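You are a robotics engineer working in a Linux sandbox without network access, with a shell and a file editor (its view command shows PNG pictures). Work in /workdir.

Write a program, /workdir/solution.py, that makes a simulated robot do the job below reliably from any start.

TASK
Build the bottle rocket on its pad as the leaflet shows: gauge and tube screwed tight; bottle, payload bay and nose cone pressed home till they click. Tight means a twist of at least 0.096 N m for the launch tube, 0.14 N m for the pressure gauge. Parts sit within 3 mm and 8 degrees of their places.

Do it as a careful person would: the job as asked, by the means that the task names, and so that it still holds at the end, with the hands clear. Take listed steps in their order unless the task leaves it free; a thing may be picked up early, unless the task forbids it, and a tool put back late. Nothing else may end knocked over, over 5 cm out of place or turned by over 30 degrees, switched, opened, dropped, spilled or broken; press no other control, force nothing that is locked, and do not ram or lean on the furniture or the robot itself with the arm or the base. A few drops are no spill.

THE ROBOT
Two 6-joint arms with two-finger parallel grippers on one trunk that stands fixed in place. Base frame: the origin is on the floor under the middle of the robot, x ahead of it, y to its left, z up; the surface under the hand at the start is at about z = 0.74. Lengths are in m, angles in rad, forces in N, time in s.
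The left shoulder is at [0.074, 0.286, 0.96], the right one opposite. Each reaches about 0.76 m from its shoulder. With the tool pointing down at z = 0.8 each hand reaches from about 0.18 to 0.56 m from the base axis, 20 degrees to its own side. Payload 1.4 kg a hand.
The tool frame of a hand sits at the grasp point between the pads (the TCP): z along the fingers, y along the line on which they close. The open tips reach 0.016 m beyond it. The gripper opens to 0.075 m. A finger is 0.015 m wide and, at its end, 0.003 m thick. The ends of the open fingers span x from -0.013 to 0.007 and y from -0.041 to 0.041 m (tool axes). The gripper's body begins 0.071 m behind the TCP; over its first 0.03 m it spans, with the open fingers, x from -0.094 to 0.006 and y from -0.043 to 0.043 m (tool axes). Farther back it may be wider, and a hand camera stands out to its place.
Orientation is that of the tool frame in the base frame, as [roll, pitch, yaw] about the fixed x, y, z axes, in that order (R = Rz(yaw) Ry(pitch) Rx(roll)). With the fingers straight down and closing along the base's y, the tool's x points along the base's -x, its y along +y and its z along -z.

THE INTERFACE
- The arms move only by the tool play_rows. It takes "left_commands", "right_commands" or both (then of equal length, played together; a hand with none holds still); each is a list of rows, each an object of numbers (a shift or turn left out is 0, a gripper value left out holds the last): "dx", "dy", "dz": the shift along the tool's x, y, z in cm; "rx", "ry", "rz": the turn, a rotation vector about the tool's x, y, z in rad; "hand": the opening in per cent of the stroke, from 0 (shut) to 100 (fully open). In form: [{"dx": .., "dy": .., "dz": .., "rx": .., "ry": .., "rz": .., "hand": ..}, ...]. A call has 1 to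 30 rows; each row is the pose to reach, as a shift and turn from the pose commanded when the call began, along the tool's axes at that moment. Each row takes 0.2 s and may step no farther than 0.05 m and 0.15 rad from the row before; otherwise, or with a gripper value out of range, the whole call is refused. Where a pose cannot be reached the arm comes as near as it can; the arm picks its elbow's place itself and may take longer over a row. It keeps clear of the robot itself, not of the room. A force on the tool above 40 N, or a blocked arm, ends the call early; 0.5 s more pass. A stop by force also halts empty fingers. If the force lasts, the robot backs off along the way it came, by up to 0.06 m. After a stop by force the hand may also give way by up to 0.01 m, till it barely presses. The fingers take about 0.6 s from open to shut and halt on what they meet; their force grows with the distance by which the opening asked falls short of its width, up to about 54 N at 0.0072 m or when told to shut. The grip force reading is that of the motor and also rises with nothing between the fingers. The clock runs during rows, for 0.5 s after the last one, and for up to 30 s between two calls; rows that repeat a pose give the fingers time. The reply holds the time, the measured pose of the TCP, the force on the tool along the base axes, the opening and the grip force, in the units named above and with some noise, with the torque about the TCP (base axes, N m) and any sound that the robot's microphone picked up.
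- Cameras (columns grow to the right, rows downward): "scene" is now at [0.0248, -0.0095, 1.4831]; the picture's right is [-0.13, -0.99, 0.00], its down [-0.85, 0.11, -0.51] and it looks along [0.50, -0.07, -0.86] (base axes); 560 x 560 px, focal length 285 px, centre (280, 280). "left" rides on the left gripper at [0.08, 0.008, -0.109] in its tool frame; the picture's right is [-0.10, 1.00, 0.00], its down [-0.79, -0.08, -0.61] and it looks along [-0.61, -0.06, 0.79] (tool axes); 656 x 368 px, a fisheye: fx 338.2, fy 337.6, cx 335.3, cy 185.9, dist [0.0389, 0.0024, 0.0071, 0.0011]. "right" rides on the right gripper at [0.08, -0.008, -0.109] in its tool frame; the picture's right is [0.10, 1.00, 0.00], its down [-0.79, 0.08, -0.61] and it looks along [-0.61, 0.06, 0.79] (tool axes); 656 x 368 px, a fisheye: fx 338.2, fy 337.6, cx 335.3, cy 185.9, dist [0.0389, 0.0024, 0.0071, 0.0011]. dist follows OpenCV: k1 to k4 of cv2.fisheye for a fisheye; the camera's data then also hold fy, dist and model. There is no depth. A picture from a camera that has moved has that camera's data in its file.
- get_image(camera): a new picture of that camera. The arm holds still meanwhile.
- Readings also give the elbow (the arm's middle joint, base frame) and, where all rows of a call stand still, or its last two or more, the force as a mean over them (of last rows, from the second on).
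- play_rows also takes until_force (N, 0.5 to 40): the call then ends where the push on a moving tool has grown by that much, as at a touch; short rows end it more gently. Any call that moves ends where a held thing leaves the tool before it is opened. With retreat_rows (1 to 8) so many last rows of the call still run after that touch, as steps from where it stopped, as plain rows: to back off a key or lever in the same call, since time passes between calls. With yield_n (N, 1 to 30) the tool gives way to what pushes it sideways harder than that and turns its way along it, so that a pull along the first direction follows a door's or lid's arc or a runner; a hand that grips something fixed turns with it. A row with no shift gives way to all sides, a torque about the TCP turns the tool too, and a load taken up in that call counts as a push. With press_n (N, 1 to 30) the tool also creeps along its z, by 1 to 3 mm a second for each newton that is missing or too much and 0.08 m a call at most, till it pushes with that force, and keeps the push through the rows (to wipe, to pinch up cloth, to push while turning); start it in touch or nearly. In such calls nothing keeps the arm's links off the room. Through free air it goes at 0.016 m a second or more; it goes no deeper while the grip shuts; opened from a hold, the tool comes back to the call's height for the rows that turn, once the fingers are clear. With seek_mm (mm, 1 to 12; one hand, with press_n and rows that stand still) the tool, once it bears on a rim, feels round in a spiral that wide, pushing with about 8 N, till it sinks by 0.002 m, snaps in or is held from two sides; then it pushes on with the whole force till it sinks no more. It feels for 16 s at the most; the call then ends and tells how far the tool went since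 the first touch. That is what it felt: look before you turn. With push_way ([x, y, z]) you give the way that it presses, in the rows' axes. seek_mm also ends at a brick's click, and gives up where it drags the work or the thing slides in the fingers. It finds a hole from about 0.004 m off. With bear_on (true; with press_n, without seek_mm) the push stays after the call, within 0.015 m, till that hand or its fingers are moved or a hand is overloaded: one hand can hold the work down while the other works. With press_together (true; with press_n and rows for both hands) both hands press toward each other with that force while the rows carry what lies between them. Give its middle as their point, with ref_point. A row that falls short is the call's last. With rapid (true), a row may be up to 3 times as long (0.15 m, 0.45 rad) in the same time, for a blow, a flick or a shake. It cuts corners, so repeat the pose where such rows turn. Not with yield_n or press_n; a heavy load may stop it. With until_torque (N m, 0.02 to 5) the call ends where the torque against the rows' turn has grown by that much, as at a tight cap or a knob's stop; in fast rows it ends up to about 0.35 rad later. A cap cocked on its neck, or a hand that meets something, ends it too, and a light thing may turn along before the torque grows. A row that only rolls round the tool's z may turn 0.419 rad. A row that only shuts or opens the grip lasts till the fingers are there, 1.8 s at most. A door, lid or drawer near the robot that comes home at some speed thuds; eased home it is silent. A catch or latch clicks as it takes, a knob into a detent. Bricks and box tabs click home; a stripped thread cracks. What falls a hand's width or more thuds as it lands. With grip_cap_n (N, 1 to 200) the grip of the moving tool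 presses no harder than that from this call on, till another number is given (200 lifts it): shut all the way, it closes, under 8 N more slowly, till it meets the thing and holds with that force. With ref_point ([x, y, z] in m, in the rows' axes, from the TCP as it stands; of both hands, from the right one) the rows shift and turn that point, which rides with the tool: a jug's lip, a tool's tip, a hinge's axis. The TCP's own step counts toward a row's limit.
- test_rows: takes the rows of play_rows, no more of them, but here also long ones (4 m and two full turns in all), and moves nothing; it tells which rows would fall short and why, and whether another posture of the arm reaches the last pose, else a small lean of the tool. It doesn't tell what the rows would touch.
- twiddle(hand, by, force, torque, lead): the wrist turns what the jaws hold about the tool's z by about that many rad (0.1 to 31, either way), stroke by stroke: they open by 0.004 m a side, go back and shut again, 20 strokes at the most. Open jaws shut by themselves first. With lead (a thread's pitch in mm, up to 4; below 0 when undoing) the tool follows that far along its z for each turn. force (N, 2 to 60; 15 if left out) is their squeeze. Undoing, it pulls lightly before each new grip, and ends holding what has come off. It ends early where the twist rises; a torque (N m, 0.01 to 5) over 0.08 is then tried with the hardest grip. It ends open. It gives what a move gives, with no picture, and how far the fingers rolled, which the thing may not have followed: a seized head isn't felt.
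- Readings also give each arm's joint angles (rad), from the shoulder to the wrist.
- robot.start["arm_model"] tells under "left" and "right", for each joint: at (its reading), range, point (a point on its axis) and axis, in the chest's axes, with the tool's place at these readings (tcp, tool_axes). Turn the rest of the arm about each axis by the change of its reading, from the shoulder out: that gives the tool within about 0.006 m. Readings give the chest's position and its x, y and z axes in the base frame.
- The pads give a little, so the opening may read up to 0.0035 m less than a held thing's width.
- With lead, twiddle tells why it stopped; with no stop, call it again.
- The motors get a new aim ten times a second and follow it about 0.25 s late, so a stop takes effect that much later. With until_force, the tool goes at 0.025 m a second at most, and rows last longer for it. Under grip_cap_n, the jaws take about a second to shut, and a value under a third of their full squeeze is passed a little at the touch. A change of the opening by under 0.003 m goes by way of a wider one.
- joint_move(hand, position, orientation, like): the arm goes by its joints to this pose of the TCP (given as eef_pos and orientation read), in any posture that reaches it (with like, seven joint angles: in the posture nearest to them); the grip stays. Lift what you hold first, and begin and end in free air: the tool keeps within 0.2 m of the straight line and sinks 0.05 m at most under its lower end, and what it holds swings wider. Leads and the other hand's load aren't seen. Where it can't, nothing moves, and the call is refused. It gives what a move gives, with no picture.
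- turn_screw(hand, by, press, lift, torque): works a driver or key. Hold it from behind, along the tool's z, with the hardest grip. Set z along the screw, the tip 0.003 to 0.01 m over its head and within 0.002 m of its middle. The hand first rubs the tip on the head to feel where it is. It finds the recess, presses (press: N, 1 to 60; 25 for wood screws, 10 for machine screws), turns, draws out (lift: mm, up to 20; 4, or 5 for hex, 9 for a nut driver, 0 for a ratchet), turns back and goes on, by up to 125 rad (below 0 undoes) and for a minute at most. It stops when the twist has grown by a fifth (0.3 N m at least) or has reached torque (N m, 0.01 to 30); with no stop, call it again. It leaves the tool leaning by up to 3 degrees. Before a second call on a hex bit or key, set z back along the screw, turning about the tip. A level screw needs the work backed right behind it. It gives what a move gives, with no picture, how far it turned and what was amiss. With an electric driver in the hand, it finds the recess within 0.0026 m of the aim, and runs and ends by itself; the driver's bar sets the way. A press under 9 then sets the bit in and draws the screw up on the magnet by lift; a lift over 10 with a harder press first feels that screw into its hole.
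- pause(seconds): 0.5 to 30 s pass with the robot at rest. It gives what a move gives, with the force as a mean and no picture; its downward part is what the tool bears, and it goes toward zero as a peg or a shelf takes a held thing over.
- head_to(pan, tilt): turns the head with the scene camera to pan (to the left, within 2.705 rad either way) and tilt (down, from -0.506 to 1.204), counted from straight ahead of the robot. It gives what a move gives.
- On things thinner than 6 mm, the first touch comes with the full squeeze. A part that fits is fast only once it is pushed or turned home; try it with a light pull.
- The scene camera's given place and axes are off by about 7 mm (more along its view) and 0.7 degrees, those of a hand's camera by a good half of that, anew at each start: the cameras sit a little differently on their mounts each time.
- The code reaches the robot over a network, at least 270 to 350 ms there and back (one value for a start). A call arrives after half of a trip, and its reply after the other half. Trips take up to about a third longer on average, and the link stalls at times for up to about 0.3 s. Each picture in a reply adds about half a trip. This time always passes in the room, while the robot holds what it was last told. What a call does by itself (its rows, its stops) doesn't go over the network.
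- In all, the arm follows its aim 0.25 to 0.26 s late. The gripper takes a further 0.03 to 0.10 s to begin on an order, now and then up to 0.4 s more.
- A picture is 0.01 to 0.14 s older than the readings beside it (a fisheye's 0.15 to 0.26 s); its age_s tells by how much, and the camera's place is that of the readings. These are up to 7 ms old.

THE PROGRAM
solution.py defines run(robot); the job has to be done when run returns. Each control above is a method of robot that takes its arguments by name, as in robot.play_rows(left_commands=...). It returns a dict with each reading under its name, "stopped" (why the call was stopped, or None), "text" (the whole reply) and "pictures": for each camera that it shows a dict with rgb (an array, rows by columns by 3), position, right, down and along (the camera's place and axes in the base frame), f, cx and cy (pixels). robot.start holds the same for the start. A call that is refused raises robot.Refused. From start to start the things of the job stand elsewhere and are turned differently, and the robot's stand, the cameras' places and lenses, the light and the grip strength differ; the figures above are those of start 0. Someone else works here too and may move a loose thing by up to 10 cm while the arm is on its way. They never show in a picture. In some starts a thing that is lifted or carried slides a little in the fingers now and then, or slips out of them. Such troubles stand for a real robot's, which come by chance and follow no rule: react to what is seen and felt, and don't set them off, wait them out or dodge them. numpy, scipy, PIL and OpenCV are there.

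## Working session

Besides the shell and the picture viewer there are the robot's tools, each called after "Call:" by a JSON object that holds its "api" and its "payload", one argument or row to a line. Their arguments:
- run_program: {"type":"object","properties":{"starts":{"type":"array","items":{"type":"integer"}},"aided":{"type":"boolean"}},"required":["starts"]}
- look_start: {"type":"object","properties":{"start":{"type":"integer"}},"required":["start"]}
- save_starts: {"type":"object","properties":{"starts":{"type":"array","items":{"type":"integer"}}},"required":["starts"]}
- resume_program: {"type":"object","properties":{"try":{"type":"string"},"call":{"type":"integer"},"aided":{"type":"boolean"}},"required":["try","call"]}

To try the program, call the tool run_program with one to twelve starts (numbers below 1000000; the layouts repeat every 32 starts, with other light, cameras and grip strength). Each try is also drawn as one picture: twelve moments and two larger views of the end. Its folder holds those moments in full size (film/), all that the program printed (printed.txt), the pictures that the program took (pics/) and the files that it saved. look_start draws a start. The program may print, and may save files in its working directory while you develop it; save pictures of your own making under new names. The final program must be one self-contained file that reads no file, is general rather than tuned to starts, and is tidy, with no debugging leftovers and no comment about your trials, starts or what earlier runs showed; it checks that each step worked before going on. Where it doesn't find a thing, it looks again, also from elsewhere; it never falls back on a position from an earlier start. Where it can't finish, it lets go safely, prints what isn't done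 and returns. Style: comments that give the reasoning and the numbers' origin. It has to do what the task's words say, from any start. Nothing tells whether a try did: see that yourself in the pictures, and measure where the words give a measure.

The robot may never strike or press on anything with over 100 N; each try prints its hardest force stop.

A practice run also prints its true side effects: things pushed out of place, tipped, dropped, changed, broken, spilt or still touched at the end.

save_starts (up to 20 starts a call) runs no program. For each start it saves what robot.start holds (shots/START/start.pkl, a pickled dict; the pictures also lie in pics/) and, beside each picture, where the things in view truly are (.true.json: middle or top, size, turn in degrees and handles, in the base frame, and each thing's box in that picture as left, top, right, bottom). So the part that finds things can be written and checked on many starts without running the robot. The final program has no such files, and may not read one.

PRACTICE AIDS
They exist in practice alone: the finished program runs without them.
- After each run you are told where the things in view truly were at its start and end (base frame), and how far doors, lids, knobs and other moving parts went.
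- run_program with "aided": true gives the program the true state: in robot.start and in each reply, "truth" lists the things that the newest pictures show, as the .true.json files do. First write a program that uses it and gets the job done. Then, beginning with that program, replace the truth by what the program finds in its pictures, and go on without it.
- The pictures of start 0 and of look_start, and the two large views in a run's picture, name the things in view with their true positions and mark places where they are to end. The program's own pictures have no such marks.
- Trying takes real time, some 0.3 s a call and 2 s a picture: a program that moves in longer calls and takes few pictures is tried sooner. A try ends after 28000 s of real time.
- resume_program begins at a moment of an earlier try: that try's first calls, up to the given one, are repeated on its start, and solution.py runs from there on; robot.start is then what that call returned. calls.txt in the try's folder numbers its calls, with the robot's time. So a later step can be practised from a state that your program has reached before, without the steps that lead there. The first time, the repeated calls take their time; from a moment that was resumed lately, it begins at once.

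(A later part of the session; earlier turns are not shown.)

View /workdir/v/a.png

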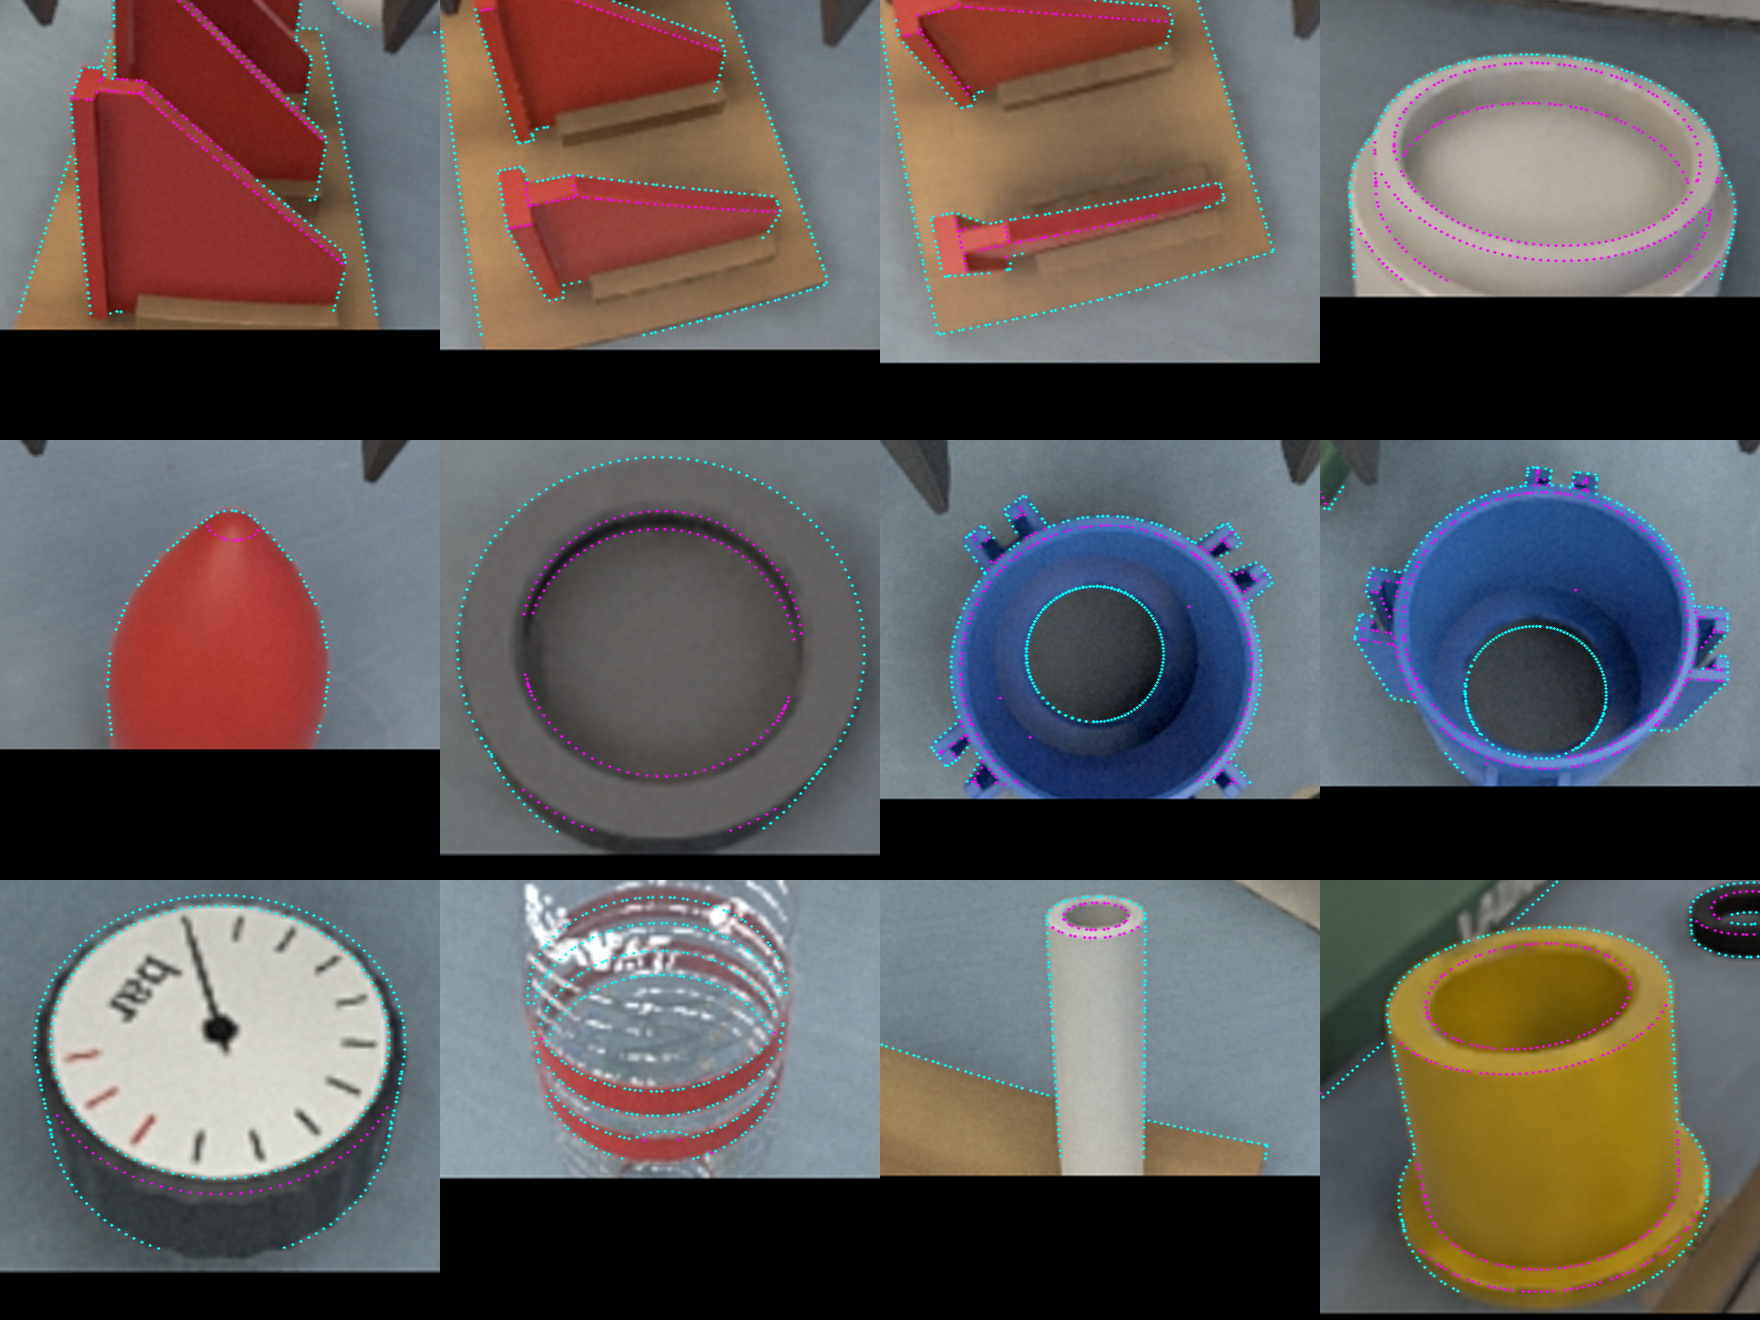

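```bash
cd /workdir && ls -la . src && cat lib1.py && cat arm1.py
```

```text
.:
total 262236
drwxr-xr-x  8 agent agent      4096 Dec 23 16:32 .
drwxr-xr-x 22 root  root       4096 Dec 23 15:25 ..
-rw-r--r--  1 agent agent      2213 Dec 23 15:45 arm1.py
-rw-r--r--  1 agent agent      2171 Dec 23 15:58 e1.py
-rw-r--r--  1 agent agent      1393 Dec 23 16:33 geo.pkl
-rw-r--r--  1 agent agent      4504 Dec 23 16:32 geo.py
-rw-r--r--  1 agent agent     10606 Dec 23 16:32 gfit.py
-rw-r--r--  1 agent agent      1177 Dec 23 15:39 kin0.py
-rw-r--r--  1 agent agent      1684 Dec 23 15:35 lib0.py
-rw-r--r--  1 agent agent      2298 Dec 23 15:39 lib1.py
-rw-r--r--  1 agent agent       378 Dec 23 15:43 mont.py
drwxr-xr-x  2 agent agent      4096 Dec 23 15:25 pics
-rw-r--r--  1 agent agent      2701 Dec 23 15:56 reg.py
drwxr-xr-x  9 agent agent      4096 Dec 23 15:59 runs
-rw-r--r--  1 agent agent  62002454 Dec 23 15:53 s0.pkl
-rw-r--r--  1 agent agent  71496924 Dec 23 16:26 s4.pkl
-rw-r--r--  1 agent agent 134911082 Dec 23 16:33 sets.pkl
-rw-r--r--  1 agent agent      4353 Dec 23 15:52 sfm.py
drwxr-xr-x 34 agent agent      4096 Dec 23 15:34 shots
-rw-r--r--  1 agent agent      6682 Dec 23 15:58 solution.py
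drwxr-xr-x  2 agent agent      4096 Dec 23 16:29 src
drwxr-xr-x  3 agent agent      4096 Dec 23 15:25 start0
-rw-r--r--  1 agent agent       501 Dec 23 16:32 t.py
-rw-r--r--  1 agent agent      1302 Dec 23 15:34 tab.py
drwxr-xr-x  2 agent agent      4096 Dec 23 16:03 v

src:
total 20
drwxr-xr-x 2 agent agent 4096 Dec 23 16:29 .
drwxr-xr-x 8 agent agent 4096 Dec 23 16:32 ..
-rw-r--r-- 1 agent agent 2689 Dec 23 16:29 a_base.py
-rw-r--r-- 1 agent agent 6809 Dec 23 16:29 b_shape.py
import numpy as np, pickle, json, os, time, math
import cv2
from scipy.spatial.transform import Rotation as Rot
np.set_printoptions(precision=4, suppress=True, linewidth=200)
def rpy(o): return Rot.from_euler('xyz', o).as_matrix()
DOWN = np.diag([-1.,1.,-1.])
def Rz(a): c,s=math.cos(a),math.sin(a); return np.array([[c,-s,0],[s,c,0],[0,0,1.]])
def Ry(a): c,s=math.cos(a),math.sin(a); return np.array([[c,0,s],[0,1.,0],[-s,0,c]])
def Rx(a): c,s=math.cos(a),math.sin(a); return np.array([[1.,0,0],[0,c,-s],[0,s,c]])
def rv(R): return Rot.from_matrix(R).as_rotvec()
def rm(w): return Rot.from_rotvec(w).as_matrix()
SIDE={'left':1,'right':-1}
LO=np.array([-2.58,-1.535,0.035,-1.535,0.035,-2.059]); HI=np.array([2.58,2.059,3.054,1.535,3.106,2.059])
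# q in right-arm convention (left: q0, q5 negated, q4 -> pi - q4)
def toq(side,j):
    q=np.array(j,float)[[0,1,3,4,5,6]]
    if side>0: q[0]=-q[0]; q[5]=-q[5]; q[4]=np.pi-q[4]
    return q
def fk(side,q,full=False):
    R=Rz(q[0]); p=np.array([0.06,0.3*side,0.96]); P=[p]; A=[R[:,2]]
    p=p+R@[0.02,0,0]; P.append(p); A.append(R[:,1]); R=R@Ry(q[1])
    p=p+R@[0,0,0.264]; P.append(p); A.append(R[:,1]); R=R@Ry(q[2]-np.pi/2)
    p=p+R@[0.245,0,0.06]; P.append(p); A.append(R[:,1]); R=R@Ry(q[3]-np.pi/2)
    p=p+R@[0,0,-0.074]; P.append(p); A.append(-R[:,0]); R=R@Rx(np.pi/2-q[4])
    P.append(p); A.append(-R[:,2]); R=R@Rz(-q[5])
    p=p+R@[-0.044,0,-0.1663]; R=R@DOWN
    return (p,R,np.array(P),np.array(A)) if full else (p,R)
def ik(side,p,R):
    W=p-0.1663*R[:,2]-0.044*R[:,0]-[0.06,0.3*side,0.96]
    q0=math.atan2(W[1],W[0]); M=Rz(-q0)@R@DOWN
    th=math.atan2(M[0,2],M[2,2]); a=-math.asin(np.clip(M[1,2],-1,1))
    N=Rx(-a)@Ry(-th)@M; q5=-math.atan2(N[1,0],N[0,0])
    r=math.hypot(W[0],W[1])-0.02+0.074*math.sin(th); h=W[2]+0.074*math.cos(th)
    L1=0.264; L2=math.hypot(0.245,0.06); d=math.hypot(r,h)
    c=(d*d-L1*L1-L2*L2)/(2*L1*L2)
    if abs(c)>1: return None
    b=math.acos(c); q1=math.atan2(r,h)-math.atan2(L2*math.sin(b),L1+L2*c)
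    q2=b+math.atan2(0.06,0.245); q3=th-q1-q2+np.pi
    return np.array([q0,q1,q2,q3,np.pi/2-a,q5])
def margin(side,p,R):
    q=ik(side,np.array(p,float),R)
    if q is None: return -1
    return min((q-LO).min(),(HI-q).min(),q[2]-0.24)
def pose(yaw,tilt=0,roll=0): return Rz(yaw)@Ry(-tilt)@DOWN@Rz(roll)
LOG=[]
class Arm:
    def __init__(s, robot, name):
        s.robot=robot; s.name=name; s.r=robot.start; s.side=SIDE[name]
        s.p,s.R=s.read()
    def read(s):
        return np.array(s.r[s.name+'_eef_pos']), rpy(s.r[s.name+'_orientation'])
    def q(s): return toq(s.side,s.r[s.name+'_joint angles'])
    def go(s,p,R=None,hand=None,step=0.04,hold=0,quiet=False,**kw):
        p=np.array(p,float); R=s.R if R is None else R
        if margin(s.side,p,R)<0.02: print('UNREACHABLE',p); return None
        while True:
            d=s.R.T@(p-s.p); w=rv(s.R.T@R)
            n=max(1,int(np.ceil(max(np.linalg.norm(d)/step,np.linalg.norm(w)/0.14))))
            m=min(n,30-hold)
            rows=[]
            for i in list(range(1,m+1))+[m]*hold:
                f=i/n
                row=dict(zip(['dx','dy','dz','rx','ry','rz'],[*map(float,d*f*100),*map(float,w*f)]))
                if hand is not None: row['hand']=float(hand)
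                rows.append(row)
            s.r=s.robot.play_rows(**{s.name+'_commands':rows},**kw)
            s.p=s.p+s.R@d*m/n; s.R=s.R@rm(w*m/n)
            rp,rR=s.read()
            if 'out of reach' in s.r['text']:
                print('SHORT',[x for x in s.r['text'].split('\n') if 'out of reach' in x]); s.p,s.R=rp,rR; return None
            if not quiet: print(s.name,'go',s.p,'err',((rp-s.p)*1000).round(1),np.degrees(rv(rR@s.R.T)).round(2),'F',s.r[s.name+'_wrist_force'],'gap',s.r[s.name+'_finger_gap'],s.r['stopped'] or '')
            if m==n or s.r['stopped']: return s.r
    def shot(s,tag='',cam=None):
        r=s.robot.get_image(camera=cam or s.name)
        LOG.append(dict(tag=tag,cam=cam or s.name,arm=s.name,pic=r['pictures'][cam or s.name],read={k:v for k,v in s.r.items() if k not in('pictures','truth')},truth=r.get('truth'),cmd=(s.p,s.R)))
        return r
def dump(): pickle.dump(LOG,open('log.pkl','wb'))
def aim(side,pt,dist,tilt,dyaw=0,up=0.2):
    "pose whose camera sees pt at dist, 'up' rad above the picture's middle"
    pt=np.array(pt,float)
    yaw=math.atan2(pt[1]-0.3*side,pt[0]-0.06)+dyaw
    R=pose(yaw,tilt); a=math.atan2(0.61,0.79)-up
    c=pt-R@np.array([-math.sin(a),0,math.cos(a)])*dist
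    return c-R@[0.08,0.008*side,-0.109],R
```

```bash
cd /workdir && cat src/a_base.py src/b_shape.py && cat geo.py && cat tab.py mont.py
```

```text
import itertools
import math

import cv2
import numpy as np
from scipy.spatial import ConvexHull
from scipy.spatial.transform import Rotation

MM = 1e-3
DEG = math.pi / 180
TABLE = 0.74
UP = np.array([0.0, 0.0, 1.0])


# ---------------------------------------------------------------------------
# Rigid motions, as 4 x 4 matrices
# ---------------------------------------------------------------------------

def frame(p=(0, 0, 0), R=None):
    T = np.eye(4)
    T[:3, 3] = p
    if R is not None:
        T[:3, :3] = R
    return T


def rot(w):
    """The rotation matrix of a rotation vector."""
    x, y, z = w
    a = math.sqrt(x * x + y * y + z * z) + 1e-12
    K = np.array([[0, -z, y], [z, 0, -x], [-y, x, 0]]) / a
    return np.eye(3) + math.sin(a) * K + (1 - math.cos(a)) * K @ K


def rot_x(a):
    c, s = math.cos(a), math.sin(a)
    return np.array([[1.0, 0, 0], [0, c, -s], [0, s, c]])


def rot_y(a):
    c, s = math.cos(a), math.sin(a)
    return np.array([[c, 0, s], [0, 1.0, 0], [-s, 0, c]])


def rot_z(a):
    c, s = math.cos(a), math.sin(a)
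    return np.array([[c, -s, 0], [s, c, 0], [0, 0, 1.0]])


def rotvec(R):
    return Rotation.from_matrix(R[:3, :3]).as_rotvec()


def inv(T):
    return frame(-T[:3, :3].T @ T[:3, 3], T[:3, :3].T)


def carry(T, points):
    return np.asarray(points) @ T[:3, :3].T + T[:3, 3]


def nudged(T, d):
    """T shifted by d[:3] and turned about its own origin by d[3:], both in the outer axes."""
    return frame(T[:3, 3] + d[:3], rot(d[3:]) @ T[:3, :3])


def offset(A, B):
    """The d for which nudged(A, d) is B."""
    return np.r_[B[:3, 3] - A[:3, 3], rotvec(B[:3, :3] @ A[:3, :3].T)]


def shifted(T, d):
    return frame(T[:3, 3] + d, T[:3, :3])


def spun(T, centre, angle):
    """T swung about the upright line through centre."""
    R = rot_z(angle)
    return frame(centre + R @ (T[:3, 3] - centre), R @ T[:3, :3])


def norm(v):
    return np.sqrt((np.asarray(v) ** 2).sum(-1))


def unit(v):
    return v / (norm(v)[..., None] + 1e-12)


def wrap(a, period=2 * math.pi):
    return (a + period / 2) % period - period / 2


def heading(v):
    return math.atan2(v[1], v[0])


def level(a):
    return np.array([math.cos(a), math.sin(a), 0.0])


def lean(T):
    return math.acos(np.clip(T[2, 2], -1, 1))


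def twists(axes, points):
    """Columns (shift of the world's origin, turn) of unit turns about the given lines."""
    axes = np.atleast_2d(axes)
    return np.hstack([np.cross(points, axes), axes]).T


def pose_twists(origin, axes):
    """The twists of three shifts along, and three turns about, the columns of axes."""
    return np.hstack([np.vstack([axes, np.zeros((3, 3))]), twists(axes.T, origin)])


# ---------------------------------------------------------------------------
# Shapes: turned profiles and convex blocks, with their edges and a ray caster
# ---------------------------------------------------------------------------

class Shape:
    """A solid in its own frame. Lengths are given in mm and kept in m."""

    def __init__(self):
        self.paint = []     # the colour of each face
        self.cones = []     # x, y, r0, z0, r1, z1, face
        self.blocks = []    # planes, faces
        self.marks = []     # points and tangents along the sharp edges
        self.corners = []

    def _face(self, colour):
        self.paint.append(COLOURS.index(colour))
        return len(self.paint) - 1

    def turned(self, colour, profile, at=(0, 0), soft=()):
        """Add a profile of (r, z) or (r, z, colour from here on), turned about an upright axis.

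        The corners listed in soft, and those of under 25 degrees, show no edge."""
        x, y = np.array(at) * MM
        rz = np.array([p[:2] for p in profile], float) * MM
        way = unit(np.diff(rz, axis=0))
        for i, (r, z) in enumerate(rz):
            repaint = len(profile[i]) > 2
            colour = profile[i][2] if repaint else colour
            sharp = repaint or i in (0, len(way)) or way[i - 1] @ way[i] < 0.9
            if i < len(way):
                face = self._face(colour) if sharp else face
                self.cones.append([x, y, r, z, *rz[i + 1], face])
            a = np.linspace(0, 2 * math.pi, 8 * math.ceil(r / (1.29 * MM)), endpoint=False)
            c, s = np.cos(a), np.sin(a)
            ring = np.c_[x + r * c, y + r * s, z + 0 * a, -s, c, 0 * a]
            self.corners.append(ring[::max(1, len(a) // 16), :3] if r else [[x, y, z]])
            if sharp and i not in soft:
                self.marks.append(ring)
        return self

    def block(self, colour, corners, place=None, edges=True):
        """Add the convex hull of some corners."""
        corners = np.array(corners, float) * MM
        hull = ConvexHull(corners, qhull_options='Qt C-1e-5')
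        planes, members = [], []
        for plane, triangle in zip(hull.equations, hull.simplices):
            same = [i for i, p in enumerate(planes) if p[:3] @ plane[:3] > 0.9995]
            if same:
                members[same[0]] |= set(triangle)
            else:
                planes.append(plane)
                members.append(set(triangle))
        planes = np.array(planes)
        if place is not None:
            corners = carry(place, corners)
            planes = planes @ inv(place)
        self.blocks.append((planes, np.array([self._face(colour) for _ in planes])))
        self.corners.append(corners)
        pairs = {tuple(sorted(a & b)) for a, b in itertools.combinations(members, 2)}
        for pair in sorted(p for p in pairs if len(p) == 2 and edges):
            a, b = corners[list(pair)]
            n = math.ceil(norm(b - a) / (0.97 * MM))
            along = (np.arange(n)[:, None] + 0.5) / n
            self.marks.append(np.hstack([a + along * (b - a), np.tile(unit(b - a), (n, 1))]))
        return self

    def box(self, colour, xs, ys, zs, **more):
        return self.block(colour, list(itertools.product(xs, ys, zs)), **more)

    def done(self):
        self.paint = np.array(self.paint)
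        self.cones = np.array(self.cones).reshape(-1, 7)
        self.marks = np.vstack(self.marks + [np.zeros((0, 6))])
        self.corners = np.vstack(self.corners)
        self.low, self.high = self.corners.min(0), self.corners.max(0)
        self.centre = (self.low + self.high) / 2
        self.radius = norm(self.corners - self.centre).max() * 1.03
        return self

    def edges(self, eye):
        """Points and tangents, about 1 mm apart, of all that may show as an edge from eye."""
        out = [self.marks]
        for x, y, r0, z0, r1, z1, _ in self.cones:
            if abs(z1 - z0) < 1.1 * MM:
                continue
            # A cone's outline is the pair of its lines whose tangent plane holds the eye.
            reach = r0 + (r1 - r0) / (z1 - z0) * (eye[2] - z0)
            away = math.hypot(eye[0] - x, eye[1] - y)
            if abs(reach) >= away:
                continue
            n = math.ceil(math.hypot(r1 - r0, z1 - z0) / (0.97 * MM))
            along = (np.arange(n)[:, None] + 0.5) / n
            for sign in (-1, 1):
                way = level(heading(eye[:2] - [x, y]) + sign * math.acos(reach / away))
                a, b = r0 * way + [x, y, z0], r1 * way + [x, y, z1]
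                out.append(np.hstack([a + along * (b - a), np.tile(unit(b - a), (n, 1))]))
        return np.vstack(out)

    def cast(self, eye, rays):
        """The distance along each unit ray to the first face that it meets, and that face."""
        depth = np.full(len(rays), np.inf)
        face = np.zeros(len(rays), int)
        to = self.centre - eye
        near = np.flatnonzero(to @ to - np.maximum(rays @ to, 0) ** 2 < self.radius ** 2
                              if to @ to > self.radius ** 2 else np.ones(len(rays)))
        if not len(near):
            return depth, face
        d = rays[near]
        hits, faces = [], []
        with np.errstate(divide='ignore', invalid='ignore'):
            if len(self.cones):
                x, y, r0, z0, r1, z1, ids = self.cones.T
                dx, dy, dz = d.T[:, :, None]
                ox, oy, oz = eye[0] - x, eye[1] - y, eye[2] - z0
                flat = z1 == z0
                k = (r1 - r0) / (z1 - z0)
                reach = r0 + k * oz
                a = dx * dx + dy * dy - (k * dz) ** 2
                b = ox * dx + oy * dy - reach * k * dz
                root = np.sqrt(b * b - a * (ox * ox + oy * oy - reach * reach))
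                for sign in (-1, 1):
                    t = np.where(flat, -oz / dz, (sign * root - b) / a)
                    share = np.where(flat, (np.hypot(ox + t * dx, oy + t * dy) - r0) / (r1 - r0),
                                     (oz + t * dz) / (z1 - z0))
                    hits.append(np.where((t > 0) & (share >= 0) & (share <= 1), t, np.inf))
                    faces.append(np.broadcast_to(ids, t.shape))
            for planes, ids in self.blocks:
                slope = d @ planes[:, :3].T
                t = -(planes[:, :3] @ eye + planes[:, 3]) / slope
                enter = np.where(slope < 0, t, -np.inf)
                first, last = enter.max(1), np.where(slope >= 0, t, np.inf).min(1)
                hits.append(np.where((first < last) & (first > 0), first, np.inf)[:, None])
                faces.append(ids[enter.argmax(1)][:, None])
        hits, faces = np.hstack(hits), np.hstack(faces)
        best = np.arange(len(near)), hits.argmin(1)
        depth[near], face[near] = hits[best], faces[best]
        return depth, face
# parametrised geometry, for measuring only
exec(open('src/a_base.py').read())
COLOURS=['table','green','red','yellow','blue','orange','wood','white','grey','lead','black','brass','hand']
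exec(open('src/b_shape.py').read())
import pickle,os
G=dict(pad=dict(L=112.5,W=70,H=20,b=0.8,sx=-28,sy=0,sr=16,si=10.3,sc=12,sh=42,ux=81,uy=-39,ur=4.5,uh=32),
 seal=dict(r=16.5,ri=10.7,h=8), collar=dict(rf=29,hf=4,r=24,h=46,ri=18),
 can=dict(r=30,ri=27.5,h=63,rh=17,hh=3,hc=12,x1=35,x2=38,y0=3,y1=6,y2=8,z0=2,z1=56),
 fin=dict(t=4,w=5,h=64,b=2,L=55,ht=20,x=13), ballast=dict(r=21.5,h=18,ri=15,d=13),
 chute=dict(r=14,h=34,c=2,z0=15,z1=19), tube=dict(r=10,h=95,ri=7),
 bay=dict(r=30,h1=24,r2=27,h=33,ri=22.5,d=23),
 nose=dict(r0=30,r1=30,r2=29,r3=26,r4=21.5,r5=15,r6=9,r7=4,h=93),
 gauge=dict(r=20,h=28,z0=13,rd=18.3,rb=11), bottle=dict(r=26.3,z0=68,z1=77,z2=87,z3=96,rn=15,z4=12,z5=15),
 rack=dict(x=42,y=80,h=6,ra=-16,rb=26,y0=2.5,y1=7,z=15), stand=dict(x=85,y=32,h=22),
 finger=dict(xa=2,xb=-5,za=16,ta=2.5,xm=3,tm=6,xn=-17,xc=6,zc=-58,tc=28,xd=-64,td=24,xe=5,te=24,ze=-40))
if os.path.exists('geo.pkl'):
    for k,v in pickle.load(open('geo.pkl','rb')).items(): G[k].update({a:b for a,b in v.items() if a in G[k]})
from types import SimpleNamespace as NS
def build(name,g):
    g=NS(**g); S=Shape()
    if name=='pad':
        S.block('green',[(sx*(g.L-b),sy*(g.W-b),z) for sx in(-1,1) for sy in(-1,1) for b,z in((0,0),(0,g.H-g.b),(g.b,g.H))])
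        S.turned('grey',[(g.sr,g.H),(g.sr,g.sh),(g.sc,g.sh),(g.si,g.sh-2),(g.si,g.H+2),(0,g.H+2)],(g.sx,g.sy),soft=(4,))
        S.turned('brass',[(g.ur,g.H),(g.ur,g.uh-1),(g.ur-1,g.uh),(0,g.uh)],(g.ux,g.uy),soft=(1,))
    if name=='seal': S.turned('black',[(g.ri,0),(g.r,0),(g.r,g.h),(g.ri,g.h),(g.ri,0)],soft=(4,))
    if name=='collar': S.turned('yellow',[(g.ri,0),(g.rf,0),(g.rf,g.hf),(g.r,g.hf),(g.r,g.h),(g.ri,g.h),(g.ri,0)],soft=(6,))
    if name=='can':
        S.turned('blue',[(g.rh,0),(g.r,0),(g.r,g.h),(g.ri,g.h),(g.ri,g.hc),(g.rh,g.hh),(g.rh,0)],soft=(4,))
        for k in range(4):
            for s in (-1,1):
                P=frame(R=rot_z(k*math.pi/2))
                S.box('blue',(28.5,g.x2),(s*g.y1,s*g.y2),(g.z0,g.z1),place=P); S.box('blue',(g.x1,g.x2-.01),(s*g.y0,s*(g.y1+.5)),(g.z0+.01,g.z1-.01),place=P)
    if name=='fin':
        S.box('red',(0,g.t),(-g.w,g.w),(0,g.h)); S.block('red',[(x,y,z) for y in(-g.b,g.b) for x,z in((g.t-1,0),(g.L,0),(g.L,g.ht),(g.x,g.h),(g.t-1,g.h))])
    if name=='ballast': S.turned('lead',[(0,0),(g.r,0),(g.r,g.h),(g.ri,g.h),(g.ri,g.d),(0,g.d)])
    if name=='chute': S.turned('orange',[(0,0),(g.r-g.c,0),(g.r,g.c),(g.r,g.z0,'white'),(g.r,g.z1,'orange'),(g.r,g.h-g.c),(g.r-g.c,g.h),(0,g.h)])
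    if name=='tube': S.turned('white',[(g.ri,0),(g.r,0),(g.r,g.h),(g.ri,g.h),(g.ri,0)],soft=(4,))
    if name=='bay': S.turned('white',[(0,0),(g.r,0),(g.r,g.h1),(g.r2,g.h1),(g.r2,g.h),(g.ri,g.h),(g.ri,g.d),(0,g.d)])
    if name=='nose': S.turned('red',[(0,0),(g.r0,0),(g.r1,20),(g.r2,35),(g.r3,50),(g.r4,62),(g.r5,75),(g.r6,84),(g.r7,90.5),(0,g.h)])
    if name=='gauge': S.turned('brass',[(0,0),(g.rb,0),(g.rb,g.z0,'black'),(g.r,g.z0),(g.r,g.h),(g.rd,g.h,'white'),(0,g.h)])
    if name=='bottle':
        for r,a,b in((g.r,g.z0,g.z1),(g.r,g.z2,g.z3),(g.rn,g.z4,g.z5)): S.turned('red',[(r,a),(r,b)])
    if name=='rack':
        S.box('wood',(-g.x,g.x),(-g.y,g.y),(0,g.h))
        for y in (-63,-21,21,63):
            for s in(-1,1): S.box('wood',(g.ra,g.rb),(y+s*g.y0,y+s*g.y1),(g.h-1,g.z),edges=False)
    if name=='stand': S.box('wood',(-g.x,g.x),(-g.y,g.y),(0,g.h))
    if name.startswith('finger'):
        s=1 if name[-1]=='+' else -1
        def ring(xa,xb,t,z): return [(xa,0,z),(xb,0,z),(xa,s*t,z),(xb,s*t,z)]
        S.block('hand',ring(g.xa,g.xb,g.ta,g.za)+ring(g.xm,g.xn,g.tm,0))
        xf=g.xn+(g.xd-g.xn)*g.ze/g.zc
        S.block('hand',ring(g.xm,g.xn,g.tm,0)+ring(g.xe,xf,g.te,g.ze))
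        S.block('hand',ring(g.xe,xf,g.te,g.ze)+ring(g.xc,g.xd,g.tc,g.zc))
    return S.done()
NAMES={'launch pad':'pad','neck seal':'seal','release collar':'collar','fin can':'can','rocket fin':'fin','ballast weight':'ballast','rolled parachute':'chute','launch tube':'tube','rocket bottle':'bottle','payload bay':'bay','nose cone':'nose','pressure gauge':'gauge','fin holder':'rack','bottle holder':'stand'}
def truepose(t):
    n=NAMES[t['name']]; R=rot_z(t['yaw']*DEG); p=np.array([*t['centre'][:2],t['foot_top_z'][0]])
    if n=='pad': p=p-R@[0.010,0,0]
    if n=='fin': p=p-R@[0.0275,0,0]
    return n,frame(p,R)
import json,pickle,numpy as np
def things(i):
    out={}
    for c in ['scene','right','left']:
        d=json.load(open(f'shots/{i}/pics/000_{c}.true.json'))
        fins=[]
        for t in d['things']:
            if t['name']=='rocket fin': fins.append(t)
            else: out[t['name']]=t
        if len(fins)>len(out.get('fins',[])): out['fins']=fins
    return out
if __name__=='__main__':
  names=['launch pad','pressure gauge','launch tube','neck seal','release collar','fin can','fin holder','rocket bottle','payload bay','ballast weight','rolled parachute','nose cone']
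  print(names)
  alln=set()
  for i in range(32):
    T=things(i); alln|=set(T)
    s=f'{i:2d} '
    for n in names:
        if n in T:
            t=T[n]; s+=f"{t['centre'][0]*100:3.0f},{t['centre'][1]*100:3.0f}"+(f"/{t['yaw']:4.0f}" if n in('launch pad','fin holder','launch tube') else '')+' |'
        else: s+='   --   |'
    print(s, T['launch pad']['foot_top_z'], [f['yaw'] for f in T.get('fins',[])][:1])
  print(alln)
  for i in range(32):
    s=pickle.load(open(f'shots/{i}/start.pkl','rb'))
    print(i,s['left_eef_pos'],s['left_orientation'],s['right_eef_pos'],s['right_orientation'],s['chest position'],s['head pan, tilt'],s['pictures']['scene']['f'],s['pictures']['left']['f'],s['pictures']['right']['f'])
import cv2,numpy as np,pickle,sys
def mont(ims,cols,fn,labels=None):
    ims=[np.ascontiguousarray(i) for i in ims]
    if labels:
        for i,l in zip(ims,labels): cv2.putText(i,str(l),(4,16),0,0.55,(0,255,255),1,cv2.LINE_AA)
    while len(ims)%cols: ims.append(np.zeros_like(ims[0]))
    cv2.imwrite(fn,np.vstack([np.hstack(ims[j:j+cols]) for j in range(0,len(ims),cols)]))
```

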